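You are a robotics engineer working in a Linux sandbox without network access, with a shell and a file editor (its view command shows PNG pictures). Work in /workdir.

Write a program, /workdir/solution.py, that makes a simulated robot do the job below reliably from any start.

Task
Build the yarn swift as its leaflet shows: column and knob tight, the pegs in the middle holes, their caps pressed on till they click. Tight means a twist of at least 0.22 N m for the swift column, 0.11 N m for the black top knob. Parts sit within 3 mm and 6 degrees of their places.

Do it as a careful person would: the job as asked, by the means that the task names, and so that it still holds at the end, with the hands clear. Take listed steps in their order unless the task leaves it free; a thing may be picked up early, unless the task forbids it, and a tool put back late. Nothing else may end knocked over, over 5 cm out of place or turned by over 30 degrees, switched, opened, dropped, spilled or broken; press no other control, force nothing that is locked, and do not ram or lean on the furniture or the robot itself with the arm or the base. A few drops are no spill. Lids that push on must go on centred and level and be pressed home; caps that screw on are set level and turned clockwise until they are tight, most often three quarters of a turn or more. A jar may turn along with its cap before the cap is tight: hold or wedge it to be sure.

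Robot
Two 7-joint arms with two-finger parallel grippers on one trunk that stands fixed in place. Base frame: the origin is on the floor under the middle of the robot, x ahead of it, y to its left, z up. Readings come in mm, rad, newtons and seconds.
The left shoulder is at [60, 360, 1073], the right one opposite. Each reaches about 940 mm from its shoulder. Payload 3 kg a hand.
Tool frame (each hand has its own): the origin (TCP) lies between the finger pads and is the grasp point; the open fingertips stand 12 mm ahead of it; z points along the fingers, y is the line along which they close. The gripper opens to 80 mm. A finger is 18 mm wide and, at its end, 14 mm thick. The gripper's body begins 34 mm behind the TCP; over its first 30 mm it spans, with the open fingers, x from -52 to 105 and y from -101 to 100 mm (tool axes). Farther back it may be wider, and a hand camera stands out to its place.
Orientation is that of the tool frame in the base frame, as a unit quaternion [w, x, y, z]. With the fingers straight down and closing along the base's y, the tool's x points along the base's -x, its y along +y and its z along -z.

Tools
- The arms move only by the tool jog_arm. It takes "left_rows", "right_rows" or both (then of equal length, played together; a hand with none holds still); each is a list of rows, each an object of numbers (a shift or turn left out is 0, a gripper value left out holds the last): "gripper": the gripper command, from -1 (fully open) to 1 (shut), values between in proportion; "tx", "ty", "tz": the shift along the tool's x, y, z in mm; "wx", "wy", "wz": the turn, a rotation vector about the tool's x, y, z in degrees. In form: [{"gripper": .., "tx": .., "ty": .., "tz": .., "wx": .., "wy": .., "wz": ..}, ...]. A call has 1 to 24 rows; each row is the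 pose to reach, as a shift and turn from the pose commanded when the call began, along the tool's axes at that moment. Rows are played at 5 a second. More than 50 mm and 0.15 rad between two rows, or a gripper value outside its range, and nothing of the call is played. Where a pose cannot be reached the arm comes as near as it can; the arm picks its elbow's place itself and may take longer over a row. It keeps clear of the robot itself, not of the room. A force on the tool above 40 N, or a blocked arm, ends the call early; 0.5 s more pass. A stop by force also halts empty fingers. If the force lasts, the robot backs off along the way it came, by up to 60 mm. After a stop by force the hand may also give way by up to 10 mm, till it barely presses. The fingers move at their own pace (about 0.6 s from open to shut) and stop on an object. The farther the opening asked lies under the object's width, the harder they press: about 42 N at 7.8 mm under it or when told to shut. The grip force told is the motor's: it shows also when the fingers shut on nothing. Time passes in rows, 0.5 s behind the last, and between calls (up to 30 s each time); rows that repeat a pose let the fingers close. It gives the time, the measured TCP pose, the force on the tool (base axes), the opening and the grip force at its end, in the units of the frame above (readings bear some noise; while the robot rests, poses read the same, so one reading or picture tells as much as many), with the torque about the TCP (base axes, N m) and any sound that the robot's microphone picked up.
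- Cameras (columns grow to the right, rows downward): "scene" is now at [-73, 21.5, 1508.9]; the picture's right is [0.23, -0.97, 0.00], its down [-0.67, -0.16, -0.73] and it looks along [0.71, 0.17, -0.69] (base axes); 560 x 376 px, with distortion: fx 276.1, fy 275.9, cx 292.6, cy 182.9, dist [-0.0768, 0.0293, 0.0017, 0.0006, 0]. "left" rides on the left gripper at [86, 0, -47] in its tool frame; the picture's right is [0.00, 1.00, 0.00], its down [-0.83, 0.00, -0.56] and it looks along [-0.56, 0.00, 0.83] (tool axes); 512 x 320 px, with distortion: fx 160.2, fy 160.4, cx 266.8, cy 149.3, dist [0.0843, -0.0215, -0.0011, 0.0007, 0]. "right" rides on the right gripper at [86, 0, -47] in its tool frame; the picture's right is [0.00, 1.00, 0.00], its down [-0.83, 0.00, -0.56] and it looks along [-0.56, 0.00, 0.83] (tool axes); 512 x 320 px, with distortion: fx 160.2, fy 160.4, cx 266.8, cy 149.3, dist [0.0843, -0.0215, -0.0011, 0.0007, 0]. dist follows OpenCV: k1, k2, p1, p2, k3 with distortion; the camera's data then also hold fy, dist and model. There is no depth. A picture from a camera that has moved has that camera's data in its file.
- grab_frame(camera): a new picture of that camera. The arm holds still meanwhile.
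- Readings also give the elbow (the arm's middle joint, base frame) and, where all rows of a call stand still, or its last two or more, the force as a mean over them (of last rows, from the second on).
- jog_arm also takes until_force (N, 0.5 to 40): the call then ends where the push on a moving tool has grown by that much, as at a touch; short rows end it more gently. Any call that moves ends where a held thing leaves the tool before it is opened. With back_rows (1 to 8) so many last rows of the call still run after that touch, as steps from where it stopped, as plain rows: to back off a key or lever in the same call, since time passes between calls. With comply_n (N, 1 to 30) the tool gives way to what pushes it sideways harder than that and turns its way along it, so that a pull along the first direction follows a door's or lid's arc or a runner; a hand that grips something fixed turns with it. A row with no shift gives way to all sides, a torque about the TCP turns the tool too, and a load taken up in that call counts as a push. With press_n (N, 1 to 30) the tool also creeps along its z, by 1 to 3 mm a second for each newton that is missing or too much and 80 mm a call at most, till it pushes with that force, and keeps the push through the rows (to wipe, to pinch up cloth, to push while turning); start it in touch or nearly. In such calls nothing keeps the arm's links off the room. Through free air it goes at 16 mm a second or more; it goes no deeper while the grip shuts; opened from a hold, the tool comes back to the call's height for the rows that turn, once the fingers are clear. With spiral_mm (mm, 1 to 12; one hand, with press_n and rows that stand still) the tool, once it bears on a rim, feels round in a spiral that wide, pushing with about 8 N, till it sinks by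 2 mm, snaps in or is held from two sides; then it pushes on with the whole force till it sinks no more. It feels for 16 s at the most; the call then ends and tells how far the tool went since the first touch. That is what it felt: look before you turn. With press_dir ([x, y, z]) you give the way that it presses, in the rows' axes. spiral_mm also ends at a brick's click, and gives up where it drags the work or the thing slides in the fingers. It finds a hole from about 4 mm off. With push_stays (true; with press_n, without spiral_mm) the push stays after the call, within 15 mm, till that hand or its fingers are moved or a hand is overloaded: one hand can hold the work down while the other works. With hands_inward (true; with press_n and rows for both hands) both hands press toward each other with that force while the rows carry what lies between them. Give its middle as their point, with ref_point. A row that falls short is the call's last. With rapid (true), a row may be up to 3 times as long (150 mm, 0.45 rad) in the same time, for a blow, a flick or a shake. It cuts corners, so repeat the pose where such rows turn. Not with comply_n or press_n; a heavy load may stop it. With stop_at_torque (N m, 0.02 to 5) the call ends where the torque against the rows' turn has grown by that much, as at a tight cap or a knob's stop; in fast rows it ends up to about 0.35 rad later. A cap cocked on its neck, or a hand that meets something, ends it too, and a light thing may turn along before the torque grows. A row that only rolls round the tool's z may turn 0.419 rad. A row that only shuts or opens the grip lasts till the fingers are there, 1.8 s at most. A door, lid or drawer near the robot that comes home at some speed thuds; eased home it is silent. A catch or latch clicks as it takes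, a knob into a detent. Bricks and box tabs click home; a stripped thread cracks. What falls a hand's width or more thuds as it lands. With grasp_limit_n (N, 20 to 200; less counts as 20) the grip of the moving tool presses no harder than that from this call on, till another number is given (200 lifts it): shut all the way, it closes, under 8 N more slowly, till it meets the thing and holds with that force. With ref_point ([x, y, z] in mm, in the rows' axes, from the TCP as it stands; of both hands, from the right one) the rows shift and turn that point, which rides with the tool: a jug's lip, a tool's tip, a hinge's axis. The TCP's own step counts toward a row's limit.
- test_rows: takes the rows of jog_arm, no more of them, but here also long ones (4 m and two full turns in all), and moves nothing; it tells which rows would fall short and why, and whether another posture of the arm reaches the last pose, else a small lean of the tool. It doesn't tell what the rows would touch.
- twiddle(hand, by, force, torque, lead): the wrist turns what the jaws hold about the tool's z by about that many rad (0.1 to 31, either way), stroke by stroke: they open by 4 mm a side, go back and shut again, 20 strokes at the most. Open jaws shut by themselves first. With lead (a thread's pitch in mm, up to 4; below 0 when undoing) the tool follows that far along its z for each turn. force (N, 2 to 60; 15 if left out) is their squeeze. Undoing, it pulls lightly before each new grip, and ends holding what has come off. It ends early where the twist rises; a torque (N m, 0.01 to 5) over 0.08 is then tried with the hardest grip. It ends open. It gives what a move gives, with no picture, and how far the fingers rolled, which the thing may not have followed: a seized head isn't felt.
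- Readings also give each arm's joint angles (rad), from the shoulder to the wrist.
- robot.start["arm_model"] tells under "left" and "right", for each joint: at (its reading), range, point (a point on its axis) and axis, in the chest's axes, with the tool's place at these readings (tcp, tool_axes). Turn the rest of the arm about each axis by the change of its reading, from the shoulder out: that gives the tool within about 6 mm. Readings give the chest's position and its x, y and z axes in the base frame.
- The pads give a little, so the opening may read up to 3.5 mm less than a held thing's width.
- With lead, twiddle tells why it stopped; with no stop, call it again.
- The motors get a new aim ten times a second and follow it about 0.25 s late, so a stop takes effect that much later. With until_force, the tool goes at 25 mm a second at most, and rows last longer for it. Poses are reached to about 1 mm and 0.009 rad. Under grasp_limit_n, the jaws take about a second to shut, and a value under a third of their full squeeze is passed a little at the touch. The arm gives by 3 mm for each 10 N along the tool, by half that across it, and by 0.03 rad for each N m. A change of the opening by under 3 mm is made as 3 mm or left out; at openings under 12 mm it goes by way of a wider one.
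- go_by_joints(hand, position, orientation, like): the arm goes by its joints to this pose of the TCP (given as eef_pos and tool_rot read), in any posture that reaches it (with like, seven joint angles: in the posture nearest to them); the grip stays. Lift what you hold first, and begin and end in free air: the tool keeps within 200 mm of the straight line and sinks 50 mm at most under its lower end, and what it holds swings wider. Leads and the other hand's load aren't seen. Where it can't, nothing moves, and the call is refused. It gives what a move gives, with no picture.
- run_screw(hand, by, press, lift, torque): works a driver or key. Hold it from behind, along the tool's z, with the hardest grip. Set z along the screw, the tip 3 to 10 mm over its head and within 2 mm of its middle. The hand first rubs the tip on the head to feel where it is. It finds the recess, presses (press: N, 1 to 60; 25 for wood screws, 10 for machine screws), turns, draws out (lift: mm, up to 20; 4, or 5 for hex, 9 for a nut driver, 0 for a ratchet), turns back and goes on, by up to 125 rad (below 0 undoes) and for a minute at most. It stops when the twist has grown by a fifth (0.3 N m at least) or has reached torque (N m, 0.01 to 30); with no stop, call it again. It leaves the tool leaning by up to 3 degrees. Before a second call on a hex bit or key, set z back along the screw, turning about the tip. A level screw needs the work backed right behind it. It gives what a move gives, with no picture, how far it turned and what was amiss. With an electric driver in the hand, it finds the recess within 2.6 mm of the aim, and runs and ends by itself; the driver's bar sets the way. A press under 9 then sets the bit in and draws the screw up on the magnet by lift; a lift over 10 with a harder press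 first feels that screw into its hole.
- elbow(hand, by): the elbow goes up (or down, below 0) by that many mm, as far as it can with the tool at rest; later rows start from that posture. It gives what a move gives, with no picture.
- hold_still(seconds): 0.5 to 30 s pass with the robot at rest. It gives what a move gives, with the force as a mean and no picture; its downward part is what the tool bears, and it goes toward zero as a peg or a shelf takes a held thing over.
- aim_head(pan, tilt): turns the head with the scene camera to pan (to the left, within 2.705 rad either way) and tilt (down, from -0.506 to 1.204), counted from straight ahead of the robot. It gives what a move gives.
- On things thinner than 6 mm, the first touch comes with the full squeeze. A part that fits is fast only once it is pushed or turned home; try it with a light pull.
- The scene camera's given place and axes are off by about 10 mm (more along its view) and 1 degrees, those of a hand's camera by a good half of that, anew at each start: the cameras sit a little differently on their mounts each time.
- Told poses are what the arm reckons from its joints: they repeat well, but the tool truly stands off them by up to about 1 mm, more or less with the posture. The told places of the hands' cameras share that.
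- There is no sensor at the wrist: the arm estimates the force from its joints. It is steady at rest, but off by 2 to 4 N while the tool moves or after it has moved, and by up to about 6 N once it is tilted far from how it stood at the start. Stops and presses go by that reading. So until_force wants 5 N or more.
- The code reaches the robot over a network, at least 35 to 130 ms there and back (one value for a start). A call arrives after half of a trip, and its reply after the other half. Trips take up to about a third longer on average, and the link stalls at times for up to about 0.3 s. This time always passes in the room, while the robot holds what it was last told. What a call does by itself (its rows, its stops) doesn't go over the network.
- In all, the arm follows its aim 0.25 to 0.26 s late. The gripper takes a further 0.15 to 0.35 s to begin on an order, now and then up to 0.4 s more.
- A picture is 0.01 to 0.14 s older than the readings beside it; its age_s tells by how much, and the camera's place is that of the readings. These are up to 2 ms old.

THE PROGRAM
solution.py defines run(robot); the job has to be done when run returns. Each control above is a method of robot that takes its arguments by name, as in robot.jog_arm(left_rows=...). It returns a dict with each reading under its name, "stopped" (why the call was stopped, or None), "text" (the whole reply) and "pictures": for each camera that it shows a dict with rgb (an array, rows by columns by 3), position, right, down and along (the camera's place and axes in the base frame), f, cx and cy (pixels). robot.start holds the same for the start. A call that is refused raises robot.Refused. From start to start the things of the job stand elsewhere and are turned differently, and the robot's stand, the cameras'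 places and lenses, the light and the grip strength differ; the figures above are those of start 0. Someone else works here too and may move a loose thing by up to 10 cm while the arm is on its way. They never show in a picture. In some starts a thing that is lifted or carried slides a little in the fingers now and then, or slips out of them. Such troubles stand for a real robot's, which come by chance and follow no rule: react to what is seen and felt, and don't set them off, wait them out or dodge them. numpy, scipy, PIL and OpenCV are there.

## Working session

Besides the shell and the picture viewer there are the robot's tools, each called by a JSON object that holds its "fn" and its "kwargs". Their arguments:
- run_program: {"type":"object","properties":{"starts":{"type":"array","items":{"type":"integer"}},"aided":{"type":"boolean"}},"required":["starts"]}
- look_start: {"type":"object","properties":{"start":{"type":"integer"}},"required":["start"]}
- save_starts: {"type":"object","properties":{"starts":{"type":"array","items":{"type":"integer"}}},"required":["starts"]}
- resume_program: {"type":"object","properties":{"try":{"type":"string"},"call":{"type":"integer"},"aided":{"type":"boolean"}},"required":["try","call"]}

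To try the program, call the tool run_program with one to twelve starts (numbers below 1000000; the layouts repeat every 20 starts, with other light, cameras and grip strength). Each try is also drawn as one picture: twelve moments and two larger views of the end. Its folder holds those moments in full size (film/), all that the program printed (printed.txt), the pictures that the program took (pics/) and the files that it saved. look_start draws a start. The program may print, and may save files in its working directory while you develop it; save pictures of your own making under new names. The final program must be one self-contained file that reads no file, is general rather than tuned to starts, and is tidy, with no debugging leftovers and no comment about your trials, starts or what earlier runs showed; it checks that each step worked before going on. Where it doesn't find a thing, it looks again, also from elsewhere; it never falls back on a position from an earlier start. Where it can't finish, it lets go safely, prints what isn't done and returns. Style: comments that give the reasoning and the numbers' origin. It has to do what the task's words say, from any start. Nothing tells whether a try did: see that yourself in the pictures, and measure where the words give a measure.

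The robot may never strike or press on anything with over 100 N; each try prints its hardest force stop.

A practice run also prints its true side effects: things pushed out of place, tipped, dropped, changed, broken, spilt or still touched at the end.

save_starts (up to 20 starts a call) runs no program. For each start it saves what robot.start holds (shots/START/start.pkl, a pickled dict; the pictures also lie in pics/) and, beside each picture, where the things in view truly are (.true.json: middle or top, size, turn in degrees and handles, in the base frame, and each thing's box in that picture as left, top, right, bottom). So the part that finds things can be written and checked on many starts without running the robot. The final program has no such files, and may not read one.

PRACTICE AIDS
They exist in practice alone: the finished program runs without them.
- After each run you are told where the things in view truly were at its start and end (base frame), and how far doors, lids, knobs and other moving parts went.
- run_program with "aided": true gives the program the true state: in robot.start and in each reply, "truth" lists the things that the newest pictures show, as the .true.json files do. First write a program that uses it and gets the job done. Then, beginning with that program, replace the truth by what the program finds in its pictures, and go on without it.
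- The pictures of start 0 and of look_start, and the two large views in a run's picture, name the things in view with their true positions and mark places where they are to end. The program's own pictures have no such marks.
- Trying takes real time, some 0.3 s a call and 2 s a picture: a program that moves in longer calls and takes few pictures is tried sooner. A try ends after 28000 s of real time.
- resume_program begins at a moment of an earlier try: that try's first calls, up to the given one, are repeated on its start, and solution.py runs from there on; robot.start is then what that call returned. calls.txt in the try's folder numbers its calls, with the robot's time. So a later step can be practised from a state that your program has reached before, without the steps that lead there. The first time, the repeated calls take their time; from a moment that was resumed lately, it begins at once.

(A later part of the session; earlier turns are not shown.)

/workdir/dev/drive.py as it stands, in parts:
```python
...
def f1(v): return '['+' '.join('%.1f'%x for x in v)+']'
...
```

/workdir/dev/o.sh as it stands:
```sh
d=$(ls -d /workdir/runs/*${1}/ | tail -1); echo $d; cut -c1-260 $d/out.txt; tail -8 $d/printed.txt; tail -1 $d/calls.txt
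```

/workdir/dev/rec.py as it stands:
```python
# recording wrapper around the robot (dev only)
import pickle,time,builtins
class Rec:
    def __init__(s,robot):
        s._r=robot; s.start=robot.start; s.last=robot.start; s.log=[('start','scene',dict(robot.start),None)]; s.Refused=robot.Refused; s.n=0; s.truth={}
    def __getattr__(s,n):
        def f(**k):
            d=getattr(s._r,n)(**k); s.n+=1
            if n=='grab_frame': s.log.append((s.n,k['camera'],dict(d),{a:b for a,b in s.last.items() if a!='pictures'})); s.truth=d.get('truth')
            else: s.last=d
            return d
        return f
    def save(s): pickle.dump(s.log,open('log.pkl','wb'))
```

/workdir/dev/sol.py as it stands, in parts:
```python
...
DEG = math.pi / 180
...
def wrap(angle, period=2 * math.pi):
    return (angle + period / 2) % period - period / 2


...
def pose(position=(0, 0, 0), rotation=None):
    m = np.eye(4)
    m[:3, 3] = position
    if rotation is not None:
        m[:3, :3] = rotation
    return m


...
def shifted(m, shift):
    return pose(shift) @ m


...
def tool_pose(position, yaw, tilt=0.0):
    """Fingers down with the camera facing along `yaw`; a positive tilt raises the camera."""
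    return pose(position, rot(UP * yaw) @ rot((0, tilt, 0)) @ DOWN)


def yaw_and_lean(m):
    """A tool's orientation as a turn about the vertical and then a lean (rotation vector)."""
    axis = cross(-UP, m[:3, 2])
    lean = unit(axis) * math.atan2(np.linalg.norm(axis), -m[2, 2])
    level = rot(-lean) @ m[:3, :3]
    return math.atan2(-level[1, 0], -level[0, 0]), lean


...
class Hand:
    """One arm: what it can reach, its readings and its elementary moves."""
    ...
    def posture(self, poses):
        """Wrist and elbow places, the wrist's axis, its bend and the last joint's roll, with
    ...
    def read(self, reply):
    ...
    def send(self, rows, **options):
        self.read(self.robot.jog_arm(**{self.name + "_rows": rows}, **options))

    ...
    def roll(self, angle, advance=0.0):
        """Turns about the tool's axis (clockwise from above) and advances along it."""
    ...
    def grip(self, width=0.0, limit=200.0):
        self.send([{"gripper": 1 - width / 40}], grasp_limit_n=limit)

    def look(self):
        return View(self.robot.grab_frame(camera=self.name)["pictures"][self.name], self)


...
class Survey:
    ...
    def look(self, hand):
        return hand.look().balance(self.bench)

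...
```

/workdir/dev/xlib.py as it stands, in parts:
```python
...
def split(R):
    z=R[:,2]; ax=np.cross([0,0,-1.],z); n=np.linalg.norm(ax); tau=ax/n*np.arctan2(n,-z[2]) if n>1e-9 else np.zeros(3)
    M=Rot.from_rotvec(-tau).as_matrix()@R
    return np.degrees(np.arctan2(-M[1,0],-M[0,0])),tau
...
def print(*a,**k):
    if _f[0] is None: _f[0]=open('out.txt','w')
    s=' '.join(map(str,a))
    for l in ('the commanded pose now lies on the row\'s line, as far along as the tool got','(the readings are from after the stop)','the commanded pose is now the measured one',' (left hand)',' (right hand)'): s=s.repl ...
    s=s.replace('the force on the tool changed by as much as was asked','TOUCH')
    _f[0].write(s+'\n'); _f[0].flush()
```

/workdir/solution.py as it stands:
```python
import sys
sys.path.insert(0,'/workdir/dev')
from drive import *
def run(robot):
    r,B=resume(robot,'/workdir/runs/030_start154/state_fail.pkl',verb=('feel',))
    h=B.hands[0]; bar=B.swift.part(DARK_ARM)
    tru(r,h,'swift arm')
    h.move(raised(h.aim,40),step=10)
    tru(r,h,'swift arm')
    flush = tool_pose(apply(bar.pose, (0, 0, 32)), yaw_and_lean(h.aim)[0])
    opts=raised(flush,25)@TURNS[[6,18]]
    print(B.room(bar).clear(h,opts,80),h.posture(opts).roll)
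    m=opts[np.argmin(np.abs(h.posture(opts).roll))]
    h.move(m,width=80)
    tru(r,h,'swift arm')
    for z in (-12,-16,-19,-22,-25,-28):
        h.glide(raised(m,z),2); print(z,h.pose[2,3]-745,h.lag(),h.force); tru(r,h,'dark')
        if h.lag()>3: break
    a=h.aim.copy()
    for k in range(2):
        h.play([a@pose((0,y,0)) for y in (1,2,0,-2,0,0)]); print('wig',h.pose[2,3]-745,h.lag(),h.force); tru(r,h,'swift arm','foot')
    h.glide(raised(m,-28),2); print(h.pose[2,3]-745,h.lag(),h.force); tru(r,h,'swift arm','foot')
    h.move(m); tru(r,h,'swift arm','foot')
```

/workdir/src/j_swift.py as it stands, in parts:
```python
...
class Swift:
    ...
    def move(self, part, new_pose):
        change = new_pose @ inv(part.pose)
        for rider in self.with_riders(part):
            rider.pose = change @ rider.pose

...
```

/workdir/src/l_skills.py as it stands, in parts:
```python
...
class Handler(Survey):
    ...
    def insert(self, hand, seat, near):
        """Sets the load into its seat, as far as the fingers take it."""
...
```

View /workdir/runs/031_start154/film.png

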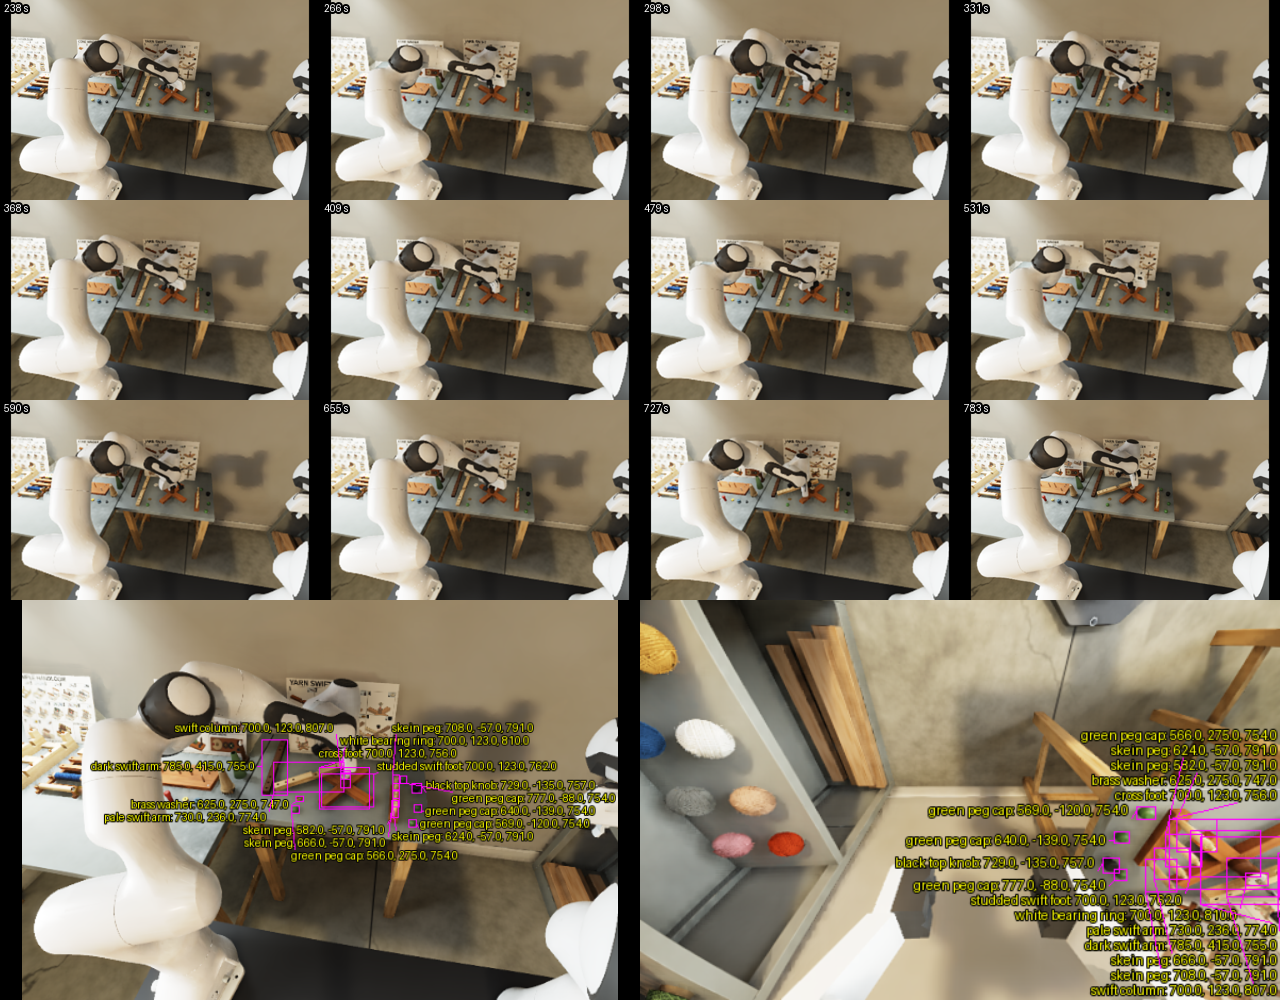

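```bash
cd /workdir; grep -n -E "roll|twist" runs/030_start154/out.txt | awk '{ if ($2=="roll") printf "%s:%s ", $3,$5; else printf "[M%s] ", $4 }'; echo; grep -n -B3 -A3 "roll 6" runs/030_start154/out.txt | grep -v -E "roll|twist" | cut -c1-200; ls -la --time-style=full-iso runs/03*/calls.txt runs/03*/solution.py
```

```text
270:-0.14 270:-0.10 270:0.05 270:-0.07 270:-0.14 6:-0.06 6:0.03 6:0.05 6:0.00 6:-0.06 6:0.12 6:0.15 [M0.10] 6:0.14 [M0.12] 6:0.13 [M0.05] 6:0.04 6:0.02 6:0.05 6:-0.19 6:-0.02 6:0.08 6:0.04 6:0.31 [M0.20] 6:0.21 [M0.04] 6:0.46 [M0.21] 6:0.09 6:0.04 6:0.34 [M0.16] 6:0.36 [M0.17] 6:0.13 [M-0.03] 6:0.12 6:0.30 [M0.15] 6:0.08 6:0.19 [M0.06] 6:0.25 [M0.02] 6:0.07 6:0.08 6:0.07 6:0.21 [M0.11] 6:0.23 [M0.07] 6:0.27 [M-0.02] 6:0.12 6:0.17 [M0.01] 6:0.04 6:0.10 6:0.21 [M0.08] 6:0.26 [M0.07] 6:0.11 6:0.24 [M0.01] 6:0.30 [M0.14] 6:0.24 [M0.06] 6:0.20 [M0.00] 6:0.28 [M0.11] 6:0.14 [M-0.01] 6:0.34 [M0.20] 6:0.35 [M0.16] 6:0.26 [M0.12] 6:0.13 [M0.00] 6:0.21 [M0.09] 6:0.08 6:-0.04 6:0.07 6:0.12 6:0.32 [M0.19] 6:0.22 [M0.07] 6:0.39 [M0.26] 6:0.45 [M0.32] 
28-   swift studd d[0.4 -0.5 0.2] y-0.1 0.49/57 cross d[-0.4 -0.1 0.1] y0.2 0.40/88 colum d[0.3 -0.7 0.2] 0.42/123
29-     glide z 68.0 lag 8.5 F[-2.2 0.8 15.2] op 44.1  
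94-   swift studd d[-0.0 0.3 0.2] y0.4 0.44/56 cross d[-0.0 0.5 0.3] y0.4 0.41/88 colum d[0.1 0.2 0.1] 0.46/124
95-     glide z 67.8 lag 8.1 F[-3.1 4.4 15.2] op 44.1  
126-   swift studd d[0.2 -0.2 0.3] y0.1 0.63/77 cross d[1.0 -0.4 0.4] y0.3 0.61/61 colum d[0.2 0.0 0.3] 0.39/135
127-#526 t=671 l mount white ring t0 268,439>185,298
-rw-r--r-- 1 agent agent 12633 1970-01-01 00:00:00.000000000 +0000 runs/030_start154/calls.txt
-rw-r--r-- 1 agent agent   161 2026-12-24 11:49:19.751502539 +0000 runs/030_start154/solution.py
-rw-r--r-- 1 agent agent 13172 1970-01-01 00:00:00.000000000 +0000 runs/031_start154/calls.txt
-rw-r--r-- 1 agent agent  1044 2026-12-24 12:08:17.682959732 +0000 runs/031_start154/solution.py
```

```bash
cd /workdir; sed -n 510,527p runs/030_start154/calls.txt | tr '\n' ';'; cat > solution.py <<'EOF'
import sys
sys.path.insert(0,'/workdir/dev')
from drive import *
def run(robot):
    r=Rec(robot); h=Hand(r,'left')
    def tr():
        h.look(); print('    T',[(t['name'][:9],t['yaw']) for t in r.truth if 'column' in t['name'] or 'studded' in t['name']])
    def back():
        h.grip(44); a=h.posture(h.pose).roll
        h.roll(-min(2.3-a,5.0)) if a<2.2 else 0
    def series(tag,deg,n,**k):
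        T=[];F=[]
        for _ in range(n):
            m=max(1,math.ceil(deg/22)); h.send([{'wz':deg*(i+1)/m} for i in range(m)],**k); T.append(h.twist); F.append(h.force[2])
        print(tag,deg,'mean %.3f sd %.3f'%(np.mean(T),np.std(T)),'Fz %.1f'%np.mean(F),'z %.1f'%(h.pose[2,3]-745),'gf',r.last['left_grip_force'],'op',h.opening,'roll %.2f'%h.posture(h.pose).roll,[l for l in h.text.split('\n') if 'heard' in l or 'short' in l]); tr()
    def trips(tag,levels):
        for lv in levels:
            out=[]
            for _ in range(3):
                y=yaw_and_lean(h.pose)[0]; h.send([{'wz':4*(i+1)} for i in range(6)],stop_at_torque=lv); out.append('%s%.0f'%('!' if h.stopped else '',-wrap(yaw_and_lean(h.pose)[0]-y)/DEG))
                if h.stopped and not hasattr(h,'said'): h.said=1; print([l for l in h.text.split('\n') if not l.startswith(('left_','right_','chest','head'))])
            print(tag,lv,out)
    print('roll',h.posture(h.pose).roll,h.opening,h.force); tr()
    back(); h.grip(limit=25); series('A',6,30)
    back(); h.grip(limit=25); series('B',20,13)
    back(); h.grip(limit=25); series('B',20,13)
    back(); h.grip(limit=25); series('A2',2,30)
    back(); series('free',6,20); back(); trips('free',(.1,.15,.2))
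    back(); h.grip(limit=25); trips('load',(.25,.3,.35)); back(); h.grip(limit=25); trips('load',(.4,.45,.5))
    back(); h.grip(limit=25); series('C',6,30,press_n=28)
    back(); h.grip(limit=25); series('C',20,13,press_n=28)
    back(); h.grip(limit=200); series('D',6,20)
    h.grip(44)
EOF
```

```text
510 654.4 s hold_still;511 655.5 s hold_still;512 656.6 s hold_still;513 657.6 s hold_still;514 658.7 s hold_still;515 659.5 s jog_arm;516 660.5 s hold_still;517 661.6 s hold_still;518 662.8 s hold_still;519 663.8 s hold_still;520 664.9 s hold_still;521 666.0 s hold_still;522 667.0 s hold_still;523 668.1 s hold_still;524 669.5 s jog_arm;525 670.9 s jog_arm;526 670.9 s grab_frame;527 672.5 s jog_arm;
```

{"fn": "resume_program", "kwargs": {"try": "030_start154", "call": 522, "aided": true}}

```text
start 154: the program ran to its end; ended at 909 s after 237 calls; force stops 0; side effects: ys column is still touched; picture: runs/032_start154/film.png
truly, at the start (base frame, mm): studded swift foot middle [740.0, 38.0, 762.0], turned 159.0 degrees; cross foot middle [563.0, 99.0, 756.0], turned 96.0 degrees; white bearing ring middle [784.0, 264.0, 748.0], turned 57.0 degrees; brass washer middle [590.0, 260.0, 747.0], turned 78.0 degrees; pale swift arm middle [707.0, 343.0, 755.0], turned 1.0 degrees; dark swift arm middle [799.0, 437.0, 755.0], turned -175.0 degrees; skein peg middle [582.0, -57.0, 791.0], turned -90.0 degrees; skein peg middle [624.0, -57.0, 791.0], turned -90.0 degrees; skein peg middle [666.0, -57.0, 791.0], turned -90.0 degrees; skein peg middle [708.0, -57.0, 791.0], turned -90.0 degrees; swift column middle [818.0, 134.0, 785.0], turned -105.0 degrees; black top knob middle [729.0, -135.0, 757.0], turned 91.0 degrees; green peg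 cap middle [569.0, -120.0, 754.0], turned 160.0 degrees; green peg cap middle [640.0, -139.0, 754.0], turned 4.0 degrees; green peg cap middle [843.0, -108.0, 754.0], turned 130.0 degrees; green peg cap middle [777.0, -88.0, 754.0], turned 61.0 degrees
truly, at the end (base frame, mm): studded swift foot middle [703.0, 124.0, 762.0], turned 53.0 degrees; cross foot middle [703.0, 124.0, 756.0], turned 144.0 degrees; white bearing ring middle [784.0, 264.0, 748.0], turned 57.0 degrees; brass washer middle [625.0, 275.0, 747.0], turned 78.0 degrees; pale swift arm middle [707.0, 343.0, 755.0], turned 1.0 degrees; dark swift arm middle [785.0, 415.0, 755.0], turned -175.0 degrees; skein peg middle [582.0, -57.0, 791.0], turned -90.0 degrees; skein peg middle [624.0, -57.0, 791.0], turned -90.0 degrees; skein peg middle [666.0, -57.0, 791.0], turned -90.0 degrees; skein peg middle [708.0, -57.0, 791.0], turned -90.0 degrees; swift column middle [703.0, 124.0, 807.0], turned -64.0 degrees; black top knob middle [729.0, -135.0, 757.0], turned 91.0 degrees; green peg cap middle [569.0, -120.0, 754.0], turned 160.0 degrees; green peg cap middle [640.0, -139.0, 754.0], turned 4.0 degrees; green peg cap middle [566.0, 275.0, 754.0], turned 167.0 degrees; green peg cap middle [777.0, -88.0, 754.0], turned 61.0 degrees
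```

```bash
cd /workdir; dev/o.sh
```

```text
/workdir/runs/032_start154/
roll 0.6767601986174467 31.9 [ 1.9  0.6 13.5]
    T [('studded s', 56.0), ('swift col', -54.0)]
A 6 mean 0.206 sd 0.114 Fz 13.0 z 67.8 gf 25.4 op 31.9 roll -0.83 []
    T [('studded s', 56.0), ('swift col', -57.0)]
B 20 mean 0.089 sd 0.089 Fz 13.9 z 68.0 gf 25.3 op 31.9 roll -2.24 []
    T [('studded s', 56.0), ('swift col', -57.0)]
B 20 mean 0.109 sd 0.093 Fz 13.9 z 68.2 gf 25.2 op 31.9 roll -2.24 []
    T [('studded s', 55.0), ('swift col', -58.0)]
A2 2 mean 0.207 sd 0.085 Fz 12.6 z 67.8 gf 25.4 op 31.9 roll 1.25 []
    T [('studded s', 55.0), ('swift col', -59.0)]
free 6 mean -0.017 sd 0.092 Fz 12.4 z 67.8 gf 0.1 op 44.1 roll 0.20 []
    T [('studded s', 55.0), ('swift col', -59.0)]
['time_s: 780.8', "left joints allow a turn about the tool's z of: [5.061, -1.571]", 'stopped in row 4: the torque grew by the amount asked; ']
free 0.1 ['24', '!9', '24']
free 0.15 ['!24', '24', '!4']
free 0.2 ['24', '24', '24']
load 0.25 ['!12', '!4', '24']
load 0.3 ['!11', '24', '24']
load 0.35 ['24', '24', '24']
load 0.4 ['24', '24', '24']
load 0.45 ['24', '24', '24']
load 0.5 ['24', '24', '24']
C 6 mean 0.262 sd 0.122 Fz 26.7 z 67.6 gf 26.0 op 31.9 roll -0.82 []
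    T [('studded s', 54.0), ('swift col', -62.0)]
C 20 mean 0.248 sd 0.087 Fz 28.2 z 67.7 gf 25.3 op 31.9 roll -2.26 []
    T [('studded s', 54.0), ('swift col', -63.0)]
D 6 mean 0.374 sd 0.151 Fz 25.9 z 67.9 gf 44.6 op 31.5 roll 0.21 []
    T [('studded s', 53.0), ('swift col', -65.0)]
759 908.6 s jog_arm
```

```bash
cd /workdir; for d in runs/024* runs/025* runs/026*; do echo $d $(stat -c '%y' $d/solution.py | cut -c12-19) $(ls -t --time-style=full-iso -l $d | sed -n 2p | awk '{print $7,$9}' | cut -c1-8,19-) $(tail -1 $d/calls.txt); done | head -30
cat > solution.py <<'EOF'
import sys
sys.path.insert(0,'/workdir/dev')
from drive import *
def run(robot):
    r=Rec(robot); h=Hand(r,'left')
    def tr():
        h.look(); print('    T',[(t['name'][:9],t['yaw'],t['centre'][:2]) for t in r.truth if 'column' in t['name'] or 'studded' in t['name']])
    def z(to): h.send([{'tz':(h.pose[2,3]-745-to)}]*2); h.aim=h.pose.copy()
    def back(w):
        h.grip(44); z(60); h.send([{'tz':-(82-(h.pose[2,3]-745))}]*2); h.aim=h.pose.copy(); a=h.posture(h.pose).roll
        if a<2.2: h.roll(-min(2.3-a,5.0))
        h.grip(w)
    def back(w):
        h.grip(44); h.send([{'tz':-22}]*2); h.aim=h.pose.copy(); a=h.posture(h.pose).roll
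        if a<2.2: h.roll(-min(2.3-a,5.0))
        h.move(shifted(h.aim,np.array([*c,745+80])-h.aim[:3,3]),step=5); h.grip(w)
    def series(tag,deg,n,**k):
        T=[];F=[]
        for _ in range(n):
            m=max(1,math.ceil(deg/22)); h.send([{'wz':deg*(i+1)/m} for i in range(m)],**k); T.append(h.twist); F.append(h.force[2])
        print(tag,deg,'mean %.3f sd %.3f'%(np.mean(T),np.std(T)),'Fz %.1f'%np.mean(F),'z %.1f'%(h.pose[2,3]-745),'gf',r.last['left_grip_force'],'op',h.opening,'roll %.2f'%h.posture(h.pose).roll,[l for l in h.text.split('\n') if 'heard' in l or 'short' in l]); tr()
    def press(n): h.send([{}]*8,press_n=n)
    c=h.pose[:2,3].copy(); tr()
    back(44); z(69); press(29); h.grip(limit=20); series('rim20 p29',4,30,press_n=29)
    back(24); z(75); press(29); series('top24',4,30,press_n=29)
    back(28); z(75); press(29); series('top28',4,30,press_n=29)
    back(16); z(75); press(29); h.grip(limit=20); series('top+spindle',4,30,press_n=29)
    back(44); z(69); press(29); series('palm',4,30,press_n=29)
    back(44); z(69); press(15); d=r.twiddle(hand='left',by=2.0,force=20,torque=0.3,lead=1.25); h.read(d); print([l for l in h.text.split('\n') if not l.startswith(('left_','right_','chest','head'))]); tr()
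    h.grip(44); h.send([{'tz':-30}])
EOF
```

```text
runs/024_start120 09:50:28 09:52:43 film 35 89.6 s jog_arm
runs/024_start121 09:50:31 09:52:45 film 35 90.1 s jog_arm
runs/024_start122 09:50:28 09:52:42 film 35 89.0 s jog_arm
runs/024_start123 09:51:09 09:53:32 film 36 90.7 s jog_arm
runs/024_start124 09:51:06 09:53:35 film 35 93.2 s jog_arm
runs/024_start125 09:50:28 09:52:15 film 31 86.8 s jog_arm
runs/024_start126 09:51:08 09:53:32 film 35 93.1 s jog_arm
runs/024_start127 09:51:34 09:53:44 film 35 90.9 s jog_arm
runs/024_start128 09:51:33 09:53:43 film 35 90.9 s jog_arm
runs/024_start129 09:51:09 09:53:32 film 35 90.4 s jog_arm
runs/025_start130 09:54:10 09:56:56 film 35 92.2 s jog_arm
runs/025_start131 09:54:09 09:57:04 film 35 93.4 s jog_arm
runs/025_start132 09:54:11 09:56:59 film 35 90.8 s jog_arm
runs/025_start133 09:54:10 09:56:58 film 35 91.8 s jog_arm
runs/025_start134 09:54:31 09:57:04 film 35 87.9 s jog_arm
runs/025_start135 09:54:35 09:57:08 film 35 90.7 s jog_arm
runs/025_start136 09:54:54 09:57:19 film 35 88.9 s jog_arm
runs/025_start137 09:54:33 09:57:05 film 35 89.8 s jog_arm
runs/025_start138 09:54:33 09:57:10 film 35 91.5 s jog_arm
runs/025_start139 09:54:56 09:57:19 film 36 90.5 s jog_arm
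runs/026_start141 10:42:29 10:43:06 film 17 25.4 s grab_frame
runs/026_start142 10:42:30 10:43:03 film 13 18.7 s grab_frame
runs/026_start145 10:42:25 10:42:36 film 2 5.3 s jog_arm
runs/026_start147 10:42:51 10:43:02 film 2 4.7 s jog_arm
runs/026_start149 10:42:25 10:43:00 film 13 17.2 s grab_frame
```

{"fn": "resume_program", "kwargs": {"try": "030_start154", "call": 522, "aided": true}}

```text
start 154: the program ran to its end; ended at 858 s after 204 calls; force stops 3, the hardest at 40 N; side effects: none; picture: runs/033_start154/film.png
truly, at the start (base frame, mm): studded swift foot middle [740.0, 38.0, 762.0], turned 159.0 degrees; cross foot middle [563.0, 99.0, 756.0], turned 96.0 degrees; white bearing ring middle [784.0, 264.0, 748.0], turned 57.0 degrees; brass washer middle [590.0, 260.0, 747.0], turned 78.0 degrees; pale swift arm middle [707.0, 343.0, 755.0], turned 1.0 degrees; dark swift arm middle [799.0, 437.0, 755.0], turned -175.0 degrees; skein peg middle [582.0, -57.0, 791.0], turned -90.0 degrees; skein peg middle [624.0, -57.0, 791.0], turned -90.0 degrees; skein peg middle [666.0, -57.0, 791.0], turned -90.0 degrees; skein peg middle [708.0, -57.0, 791.0], turned -90.0 degrees; swift column middle [818.0, 134.0, 785.0], turned -105.0 degrees; black top knob middle [729.0, -135.0, 757.0], turned 91.0 degrees; green peg cap middle [569.0, -120.0, 754.0], turned 160.0 degrees; green peg cap middle [640.0, -139.0, 754.0], turned 4.0 degrees; green peg cap middle [843.0, -108.0, 754.0], turned 130.0 degrees; green peg cap middle [777.0, -88.0, 754.0], turned 61.0 degrees
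truly, at the end (base frame, mm): studded swift foot middle [697.0, 123.0, 762.0], turned -45.0 degrees; cross foot middle [697.0, 124.0, 756.0], turned 46.0 degrees; white bearing ring middle [784.0, 264.0, 748.0], turned 57.0 degrees; brass washer middle [625.0, 275.0, 747.0], turned 78.0 degrees; pale swift arm middle [707.0, 343.0, 755.0], turned 1.0 degrees; dark swift arm middle [785.0, 415.0, 755.0], turned -175.0 degrees; skein peg middle [582.0, -57.0, 791.0], turned -90.0 degrees; skein peg middle [624.0, -57.0, 791.0], turned -90.0 degrees; skein peg middle [666.0, -57.0, 791.0], turned -90.0 degrees; skein peg middle [708.0, -57.0, 791.0], turned -90.0 degrees; swift column middle [697.0, 123.0, 807.0], turned -158.0 degrees; black top knob middle [729.0, -135.0, 757.0], turned 91.0 degrees; green peg cap middle [569.0, -120.0, 754.0], turned 160.0 degrees; green peg cap middle [640.0, -139.0, 754.0], turned 4.0 degrees; green peg cap middle [566.0, 275.0, 754.0], turned 167.0 degrees; green peg cap middle [777.0, -88.0, 754.0], turned 61.0 degrees
```

```bash
cd /workdir; dev/o.sh
```

```text
/workdir/runs/033_start154/
    T [('studded s', 56.0, [701.0, 122.0]), ('swift col', -54.0, [701.0, 122.0])]
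rim20 p29 4 mean 0.254 sd 0.116 Fz 28.7 z 67.6 gf 21.5 op 31.9 roll 0.21 []
    T [('studded s', 56.0, [702.0, 122.0]), ('swift col', -57.0, [702.0, 122.0])]
top24 4 mean 0.192 sd 0.109 Fz 29.3 z 74.1 gf 0.1 op 23.2 roll 0.23 []
    T [('studded s', 56.0, [706.0, 122.0]), ('swift col', -57.0, [706.0, 122.0])]
top28 4 mean 0.180 sd 0.204 Fz 25.8 z 75.0 gf 0.1 op 27.7 roll 0.29 []
    T [('studded s', 54.0, [696.0, 123.0]), ('swift col', -58.0, [696.0, 123.0])]
top+spindle 4 mean 0.286 sd 0.183 Fz 26.1 z 74.8 gf 44.5 op 8.7 roll 0.23 []
    T [('studded s', 53.0, [699.0, 114.0]), ('swift col', -60.0, [699.0, 114.0])]
palm 4 mean 0.040 sd 0.070 Fz 29.0 z 67.7 gf 2.0 op 44.5 roll 0.21 []
    T [('studded s', 52.0, [698.0, 115.0]), ('swift col', -60.0, [698.0, 115.0])]
['time_s: 855.9', 'stops so far: 3, the hardest at 40 N', 'fingers rolled: 2.007', 'strokes: 2']
    T [('studded s', -45.0, [697.0, 123.0]), ('swift col', -158.0, [697.0, 123.0])]
726 857.8 s jog_arm
```

```bash
cd /workdir
cat > solution.py <<'EOF'
import sys
sys.path.insert(0,'/workdir/dev')
from drive import *
def run(robot):
    r=Rec(robot); h=Hand(r,'left')
    def tr():
        h.look(); T=[(t['name'][:9],t['yaw'],t['centre'][:2]) for t in r.truth if 'column' in t['name'] or 'studded' in t['name']]; print('    T',T); return np.array(T[-1][2])
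    def z(to): h.send([{'tz':(h.pose[2,3]-745-to)}]*2); h.aim=h.pose.copy()
    def back(w):
        h.grip(44); h.send([{'tz':-22}]*2); h.aim=h.pose.copy(); a=h.posture(h.pose).roll
        if a<2.2: h.roll(-min(2.3-a,5.0))
        c=tr()+off; h.move(tool_pose((*c,745+80),yaw_and_lean(h.aim)[0]),step=5); h.grip(w)
    def series(tag,deg,n,**k):
        T=[];F=[];S=0
        for _ in range(n):
            m=max(1,math.ceil(deg/22)); h.send([{'wz':deg*(i+1)/m} for i in range(m)],**k); T.append(h.twist); F.append(h.force); S+=bool(h.stopped)
        print(tag,deg,'mean %.3f sd %.3f'%(np.mean(T),np.std(T)),'F',f1(np.mean(F,0)),f1(np.std(F,0)),'z %.1f'%(h.pose[2,3]-745),'gf',r.last['left_grip_force'],'op',h.opening,'stops',S,[l for l in h.text.split('\n') if 'heard' in l or 'short' in l])
    def press(n):
        for _ in range(12):
            if h.force[2]>n-2: break
            h.send([{'tz':min(max((n-h.force[2])*0.3,1),3)}]*2)
        print('  pressed',h.force,h.pose[2,3]-745,h.stopped)
    off=h.pose[:2,3]-tr()
    back(20); z(76); press(30); h.grip(limit=20); series('top+spindle20',4,60)
    back(44); z(70); press(30); h.grip(limit=20); series('rim20',4,60)
    back(29); z(76); press(30); series('top29',4,60)
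    back(20); z(76); press(30); h.grip(limit=20); series('top+spindle20 pn',4,60,press_n=30)
    back(44); series('free',4,60)
    h.send([{'tz':-30}])
EOF
```

```text
(no output)
```

{"fn": "resume_program", "kwargs": {"try": "030_start154", "call": 522, "aided": true}}

```text
start 154: the program ran to its end; ended at 991 s after 368 calls; force stops 2, the hardest at 40 N; side effects: none; picture: runs/034_start154/film.png
truly, at the start (base frame, mm): studded swift foot middle [740.0, 38.0, 762.0], turned 159.0 degrees; cross foot middle [563.0, 99.0, 756.0], turned 96.0 degrees; white bearing ring middle [784.0, 264.0, 748.0], turned 57.0 degrees; brass washer middle [590.0, 260.0, 747.0], turned 78.0 degrees; pale swift arm middle [707.0, 343.0, 755.0], turned 1.0 degrees; dark swift arm middle [799.0, 437.0, 755.0], turned -175.0 degrees; skein peg middle [582.0, -57.0, 791.0], turned -90.0 degrees; skein peg middle [624.0, -57.0, 791.0], turned -90.0 degrees; skein peg middle [666.0, -57.0, 791.0], turned -90.0 degrees; skein peg middle [708.0, -57.0, 791.0], turned -90.0 degrees; swift column middle [818.0, 134.0, 785.0], turned -105.0 degrees; black top knob middle [729.0, -135.0, 757.0], turned 91.0 degrees; green peg cap middle [569.0, -120.0, 754.0], turned 160.0 degrees; green peg cap middle [640.0, -139.0, 754.0], turned 4.0 degrees; green peg cap middle [843.0, -108.0, 754.0], turned 130.0 degrees; green peg cap middle [777.0, -88.0, 754.0], turned 61.0 degrees
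truly, at the end (base frame, mm): studded swift foot middle [717.0, 124.0, 762.0], turned 53.0 degrees; cross foot middle [717.0, 124.0, 756.0], turned 143.0 degrees; white bearing ring middle [784.0, 264.0, 748.0], turned 57.0 degrees; brass washer middle [625.0, 275.0, 747.0], turned 78.0 degrees; pale swift arm middle [707.0, 343.0, 755.0], turned 1.0 degrees; dark swift arm middle [785.0, 415.0, 755.0], turned -175.0 degrees; skein peg middle [582.0, -57.0, 791.0], turned -90.0 degrees; skein peg middle [624.0, -57.0, 791.0], turned -90.0 degrees; skein peg middle [666.0, -57.0, 791.0], turned -90.0 degrees; skein peg middle [708.0, -57.0, 791.0], turned -90.0 degrees; swift column middle [717.0, 124.0, 807.0], turned -61.0 degrees; black top knob middle [729.0, -135.0, 757.0], turned 91.0 degrees; green peg cap middle [569.0, -120.0, 754.0], turned 160.0 degrees; green peg cap middle [640.0, -139.0, 754.0], turned 4.0 degrees; green peg cap middle [566.0, 275.0, 754.0], turned 167.0 degrees; green peg cap middle [777.0, -88.0, 754.0], turned 61.0 degrees
```

```bash
cd /workdir; dev/o.sh
```

```text
/workdir/runs/034_start154/
    T [('studded s', 56.0, [701.0, 122.0]), ('swift col', -54.0, [701.0, 122.0])]
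    T [('studded s', 56.0, [701.0, 123.0]), ('swift col', -54.0, [701.0, 123.0])]
  pressed [-11.9   4.8  28.9] 74.20000000000005 None
top+spindle20 4 mean 0.246 sd 0.121 F [-2.0 0.3 28.2] [6.5 3.3 1.5] z 74.3 gf 21.6 op 9.1 stops 0 []
    T [('studded s', 55.0, [704.0, 122.0]), ('swift col', -56.0, [704.0, 122.0])]
  pressed [-7.2  5.4 29.1] 67.5 None
rim20 4 mean 0.231 sd 0.114 F [1.5 0.0 29.2] [2.7 1.3 1.7] z 67.5 gf 17.4 op 32.3 stops 0 []
    T [('studded s', 54.0, [706.0, 122.0]), ('swift col', -60.0, [706.0, 122.0])]
  pressed [-10.6   5.   29.4] 73.89999999999998 None
top29 4 mean 0.097 sd 0.119 F [2.1 -2.8 26.4] [7.8 4.8 2.3] z 73.7 gf 0.6 op 29.3 stops 0 []
    T [('studded s', 54.0, [706.0, 123.0]), ('swift col', -60.0, [706.0, 123.0])]
  pressed [-6.9  3.3 28.9] 74.0 None
top+spindle20 pn 4 mean 0.224 sd 0.152 F [-7.2 -0.7 28.3] [6.1 6.9 5.7] z 74.2 gf 0.1 op 12.2 stops 2 []
    T [('studded s', 53.0, [717.0, 124.0]), ('swift col', -61.0, [717.0, 124.0])]
free 4 mean -0.059 sd 0.081 F [1.6 -0.3 -0.7] [0.7 1.0 0.7] z 80.8 gf 0.0 op 44.5 stops 0 []
890 990.8 s jog_arm
```

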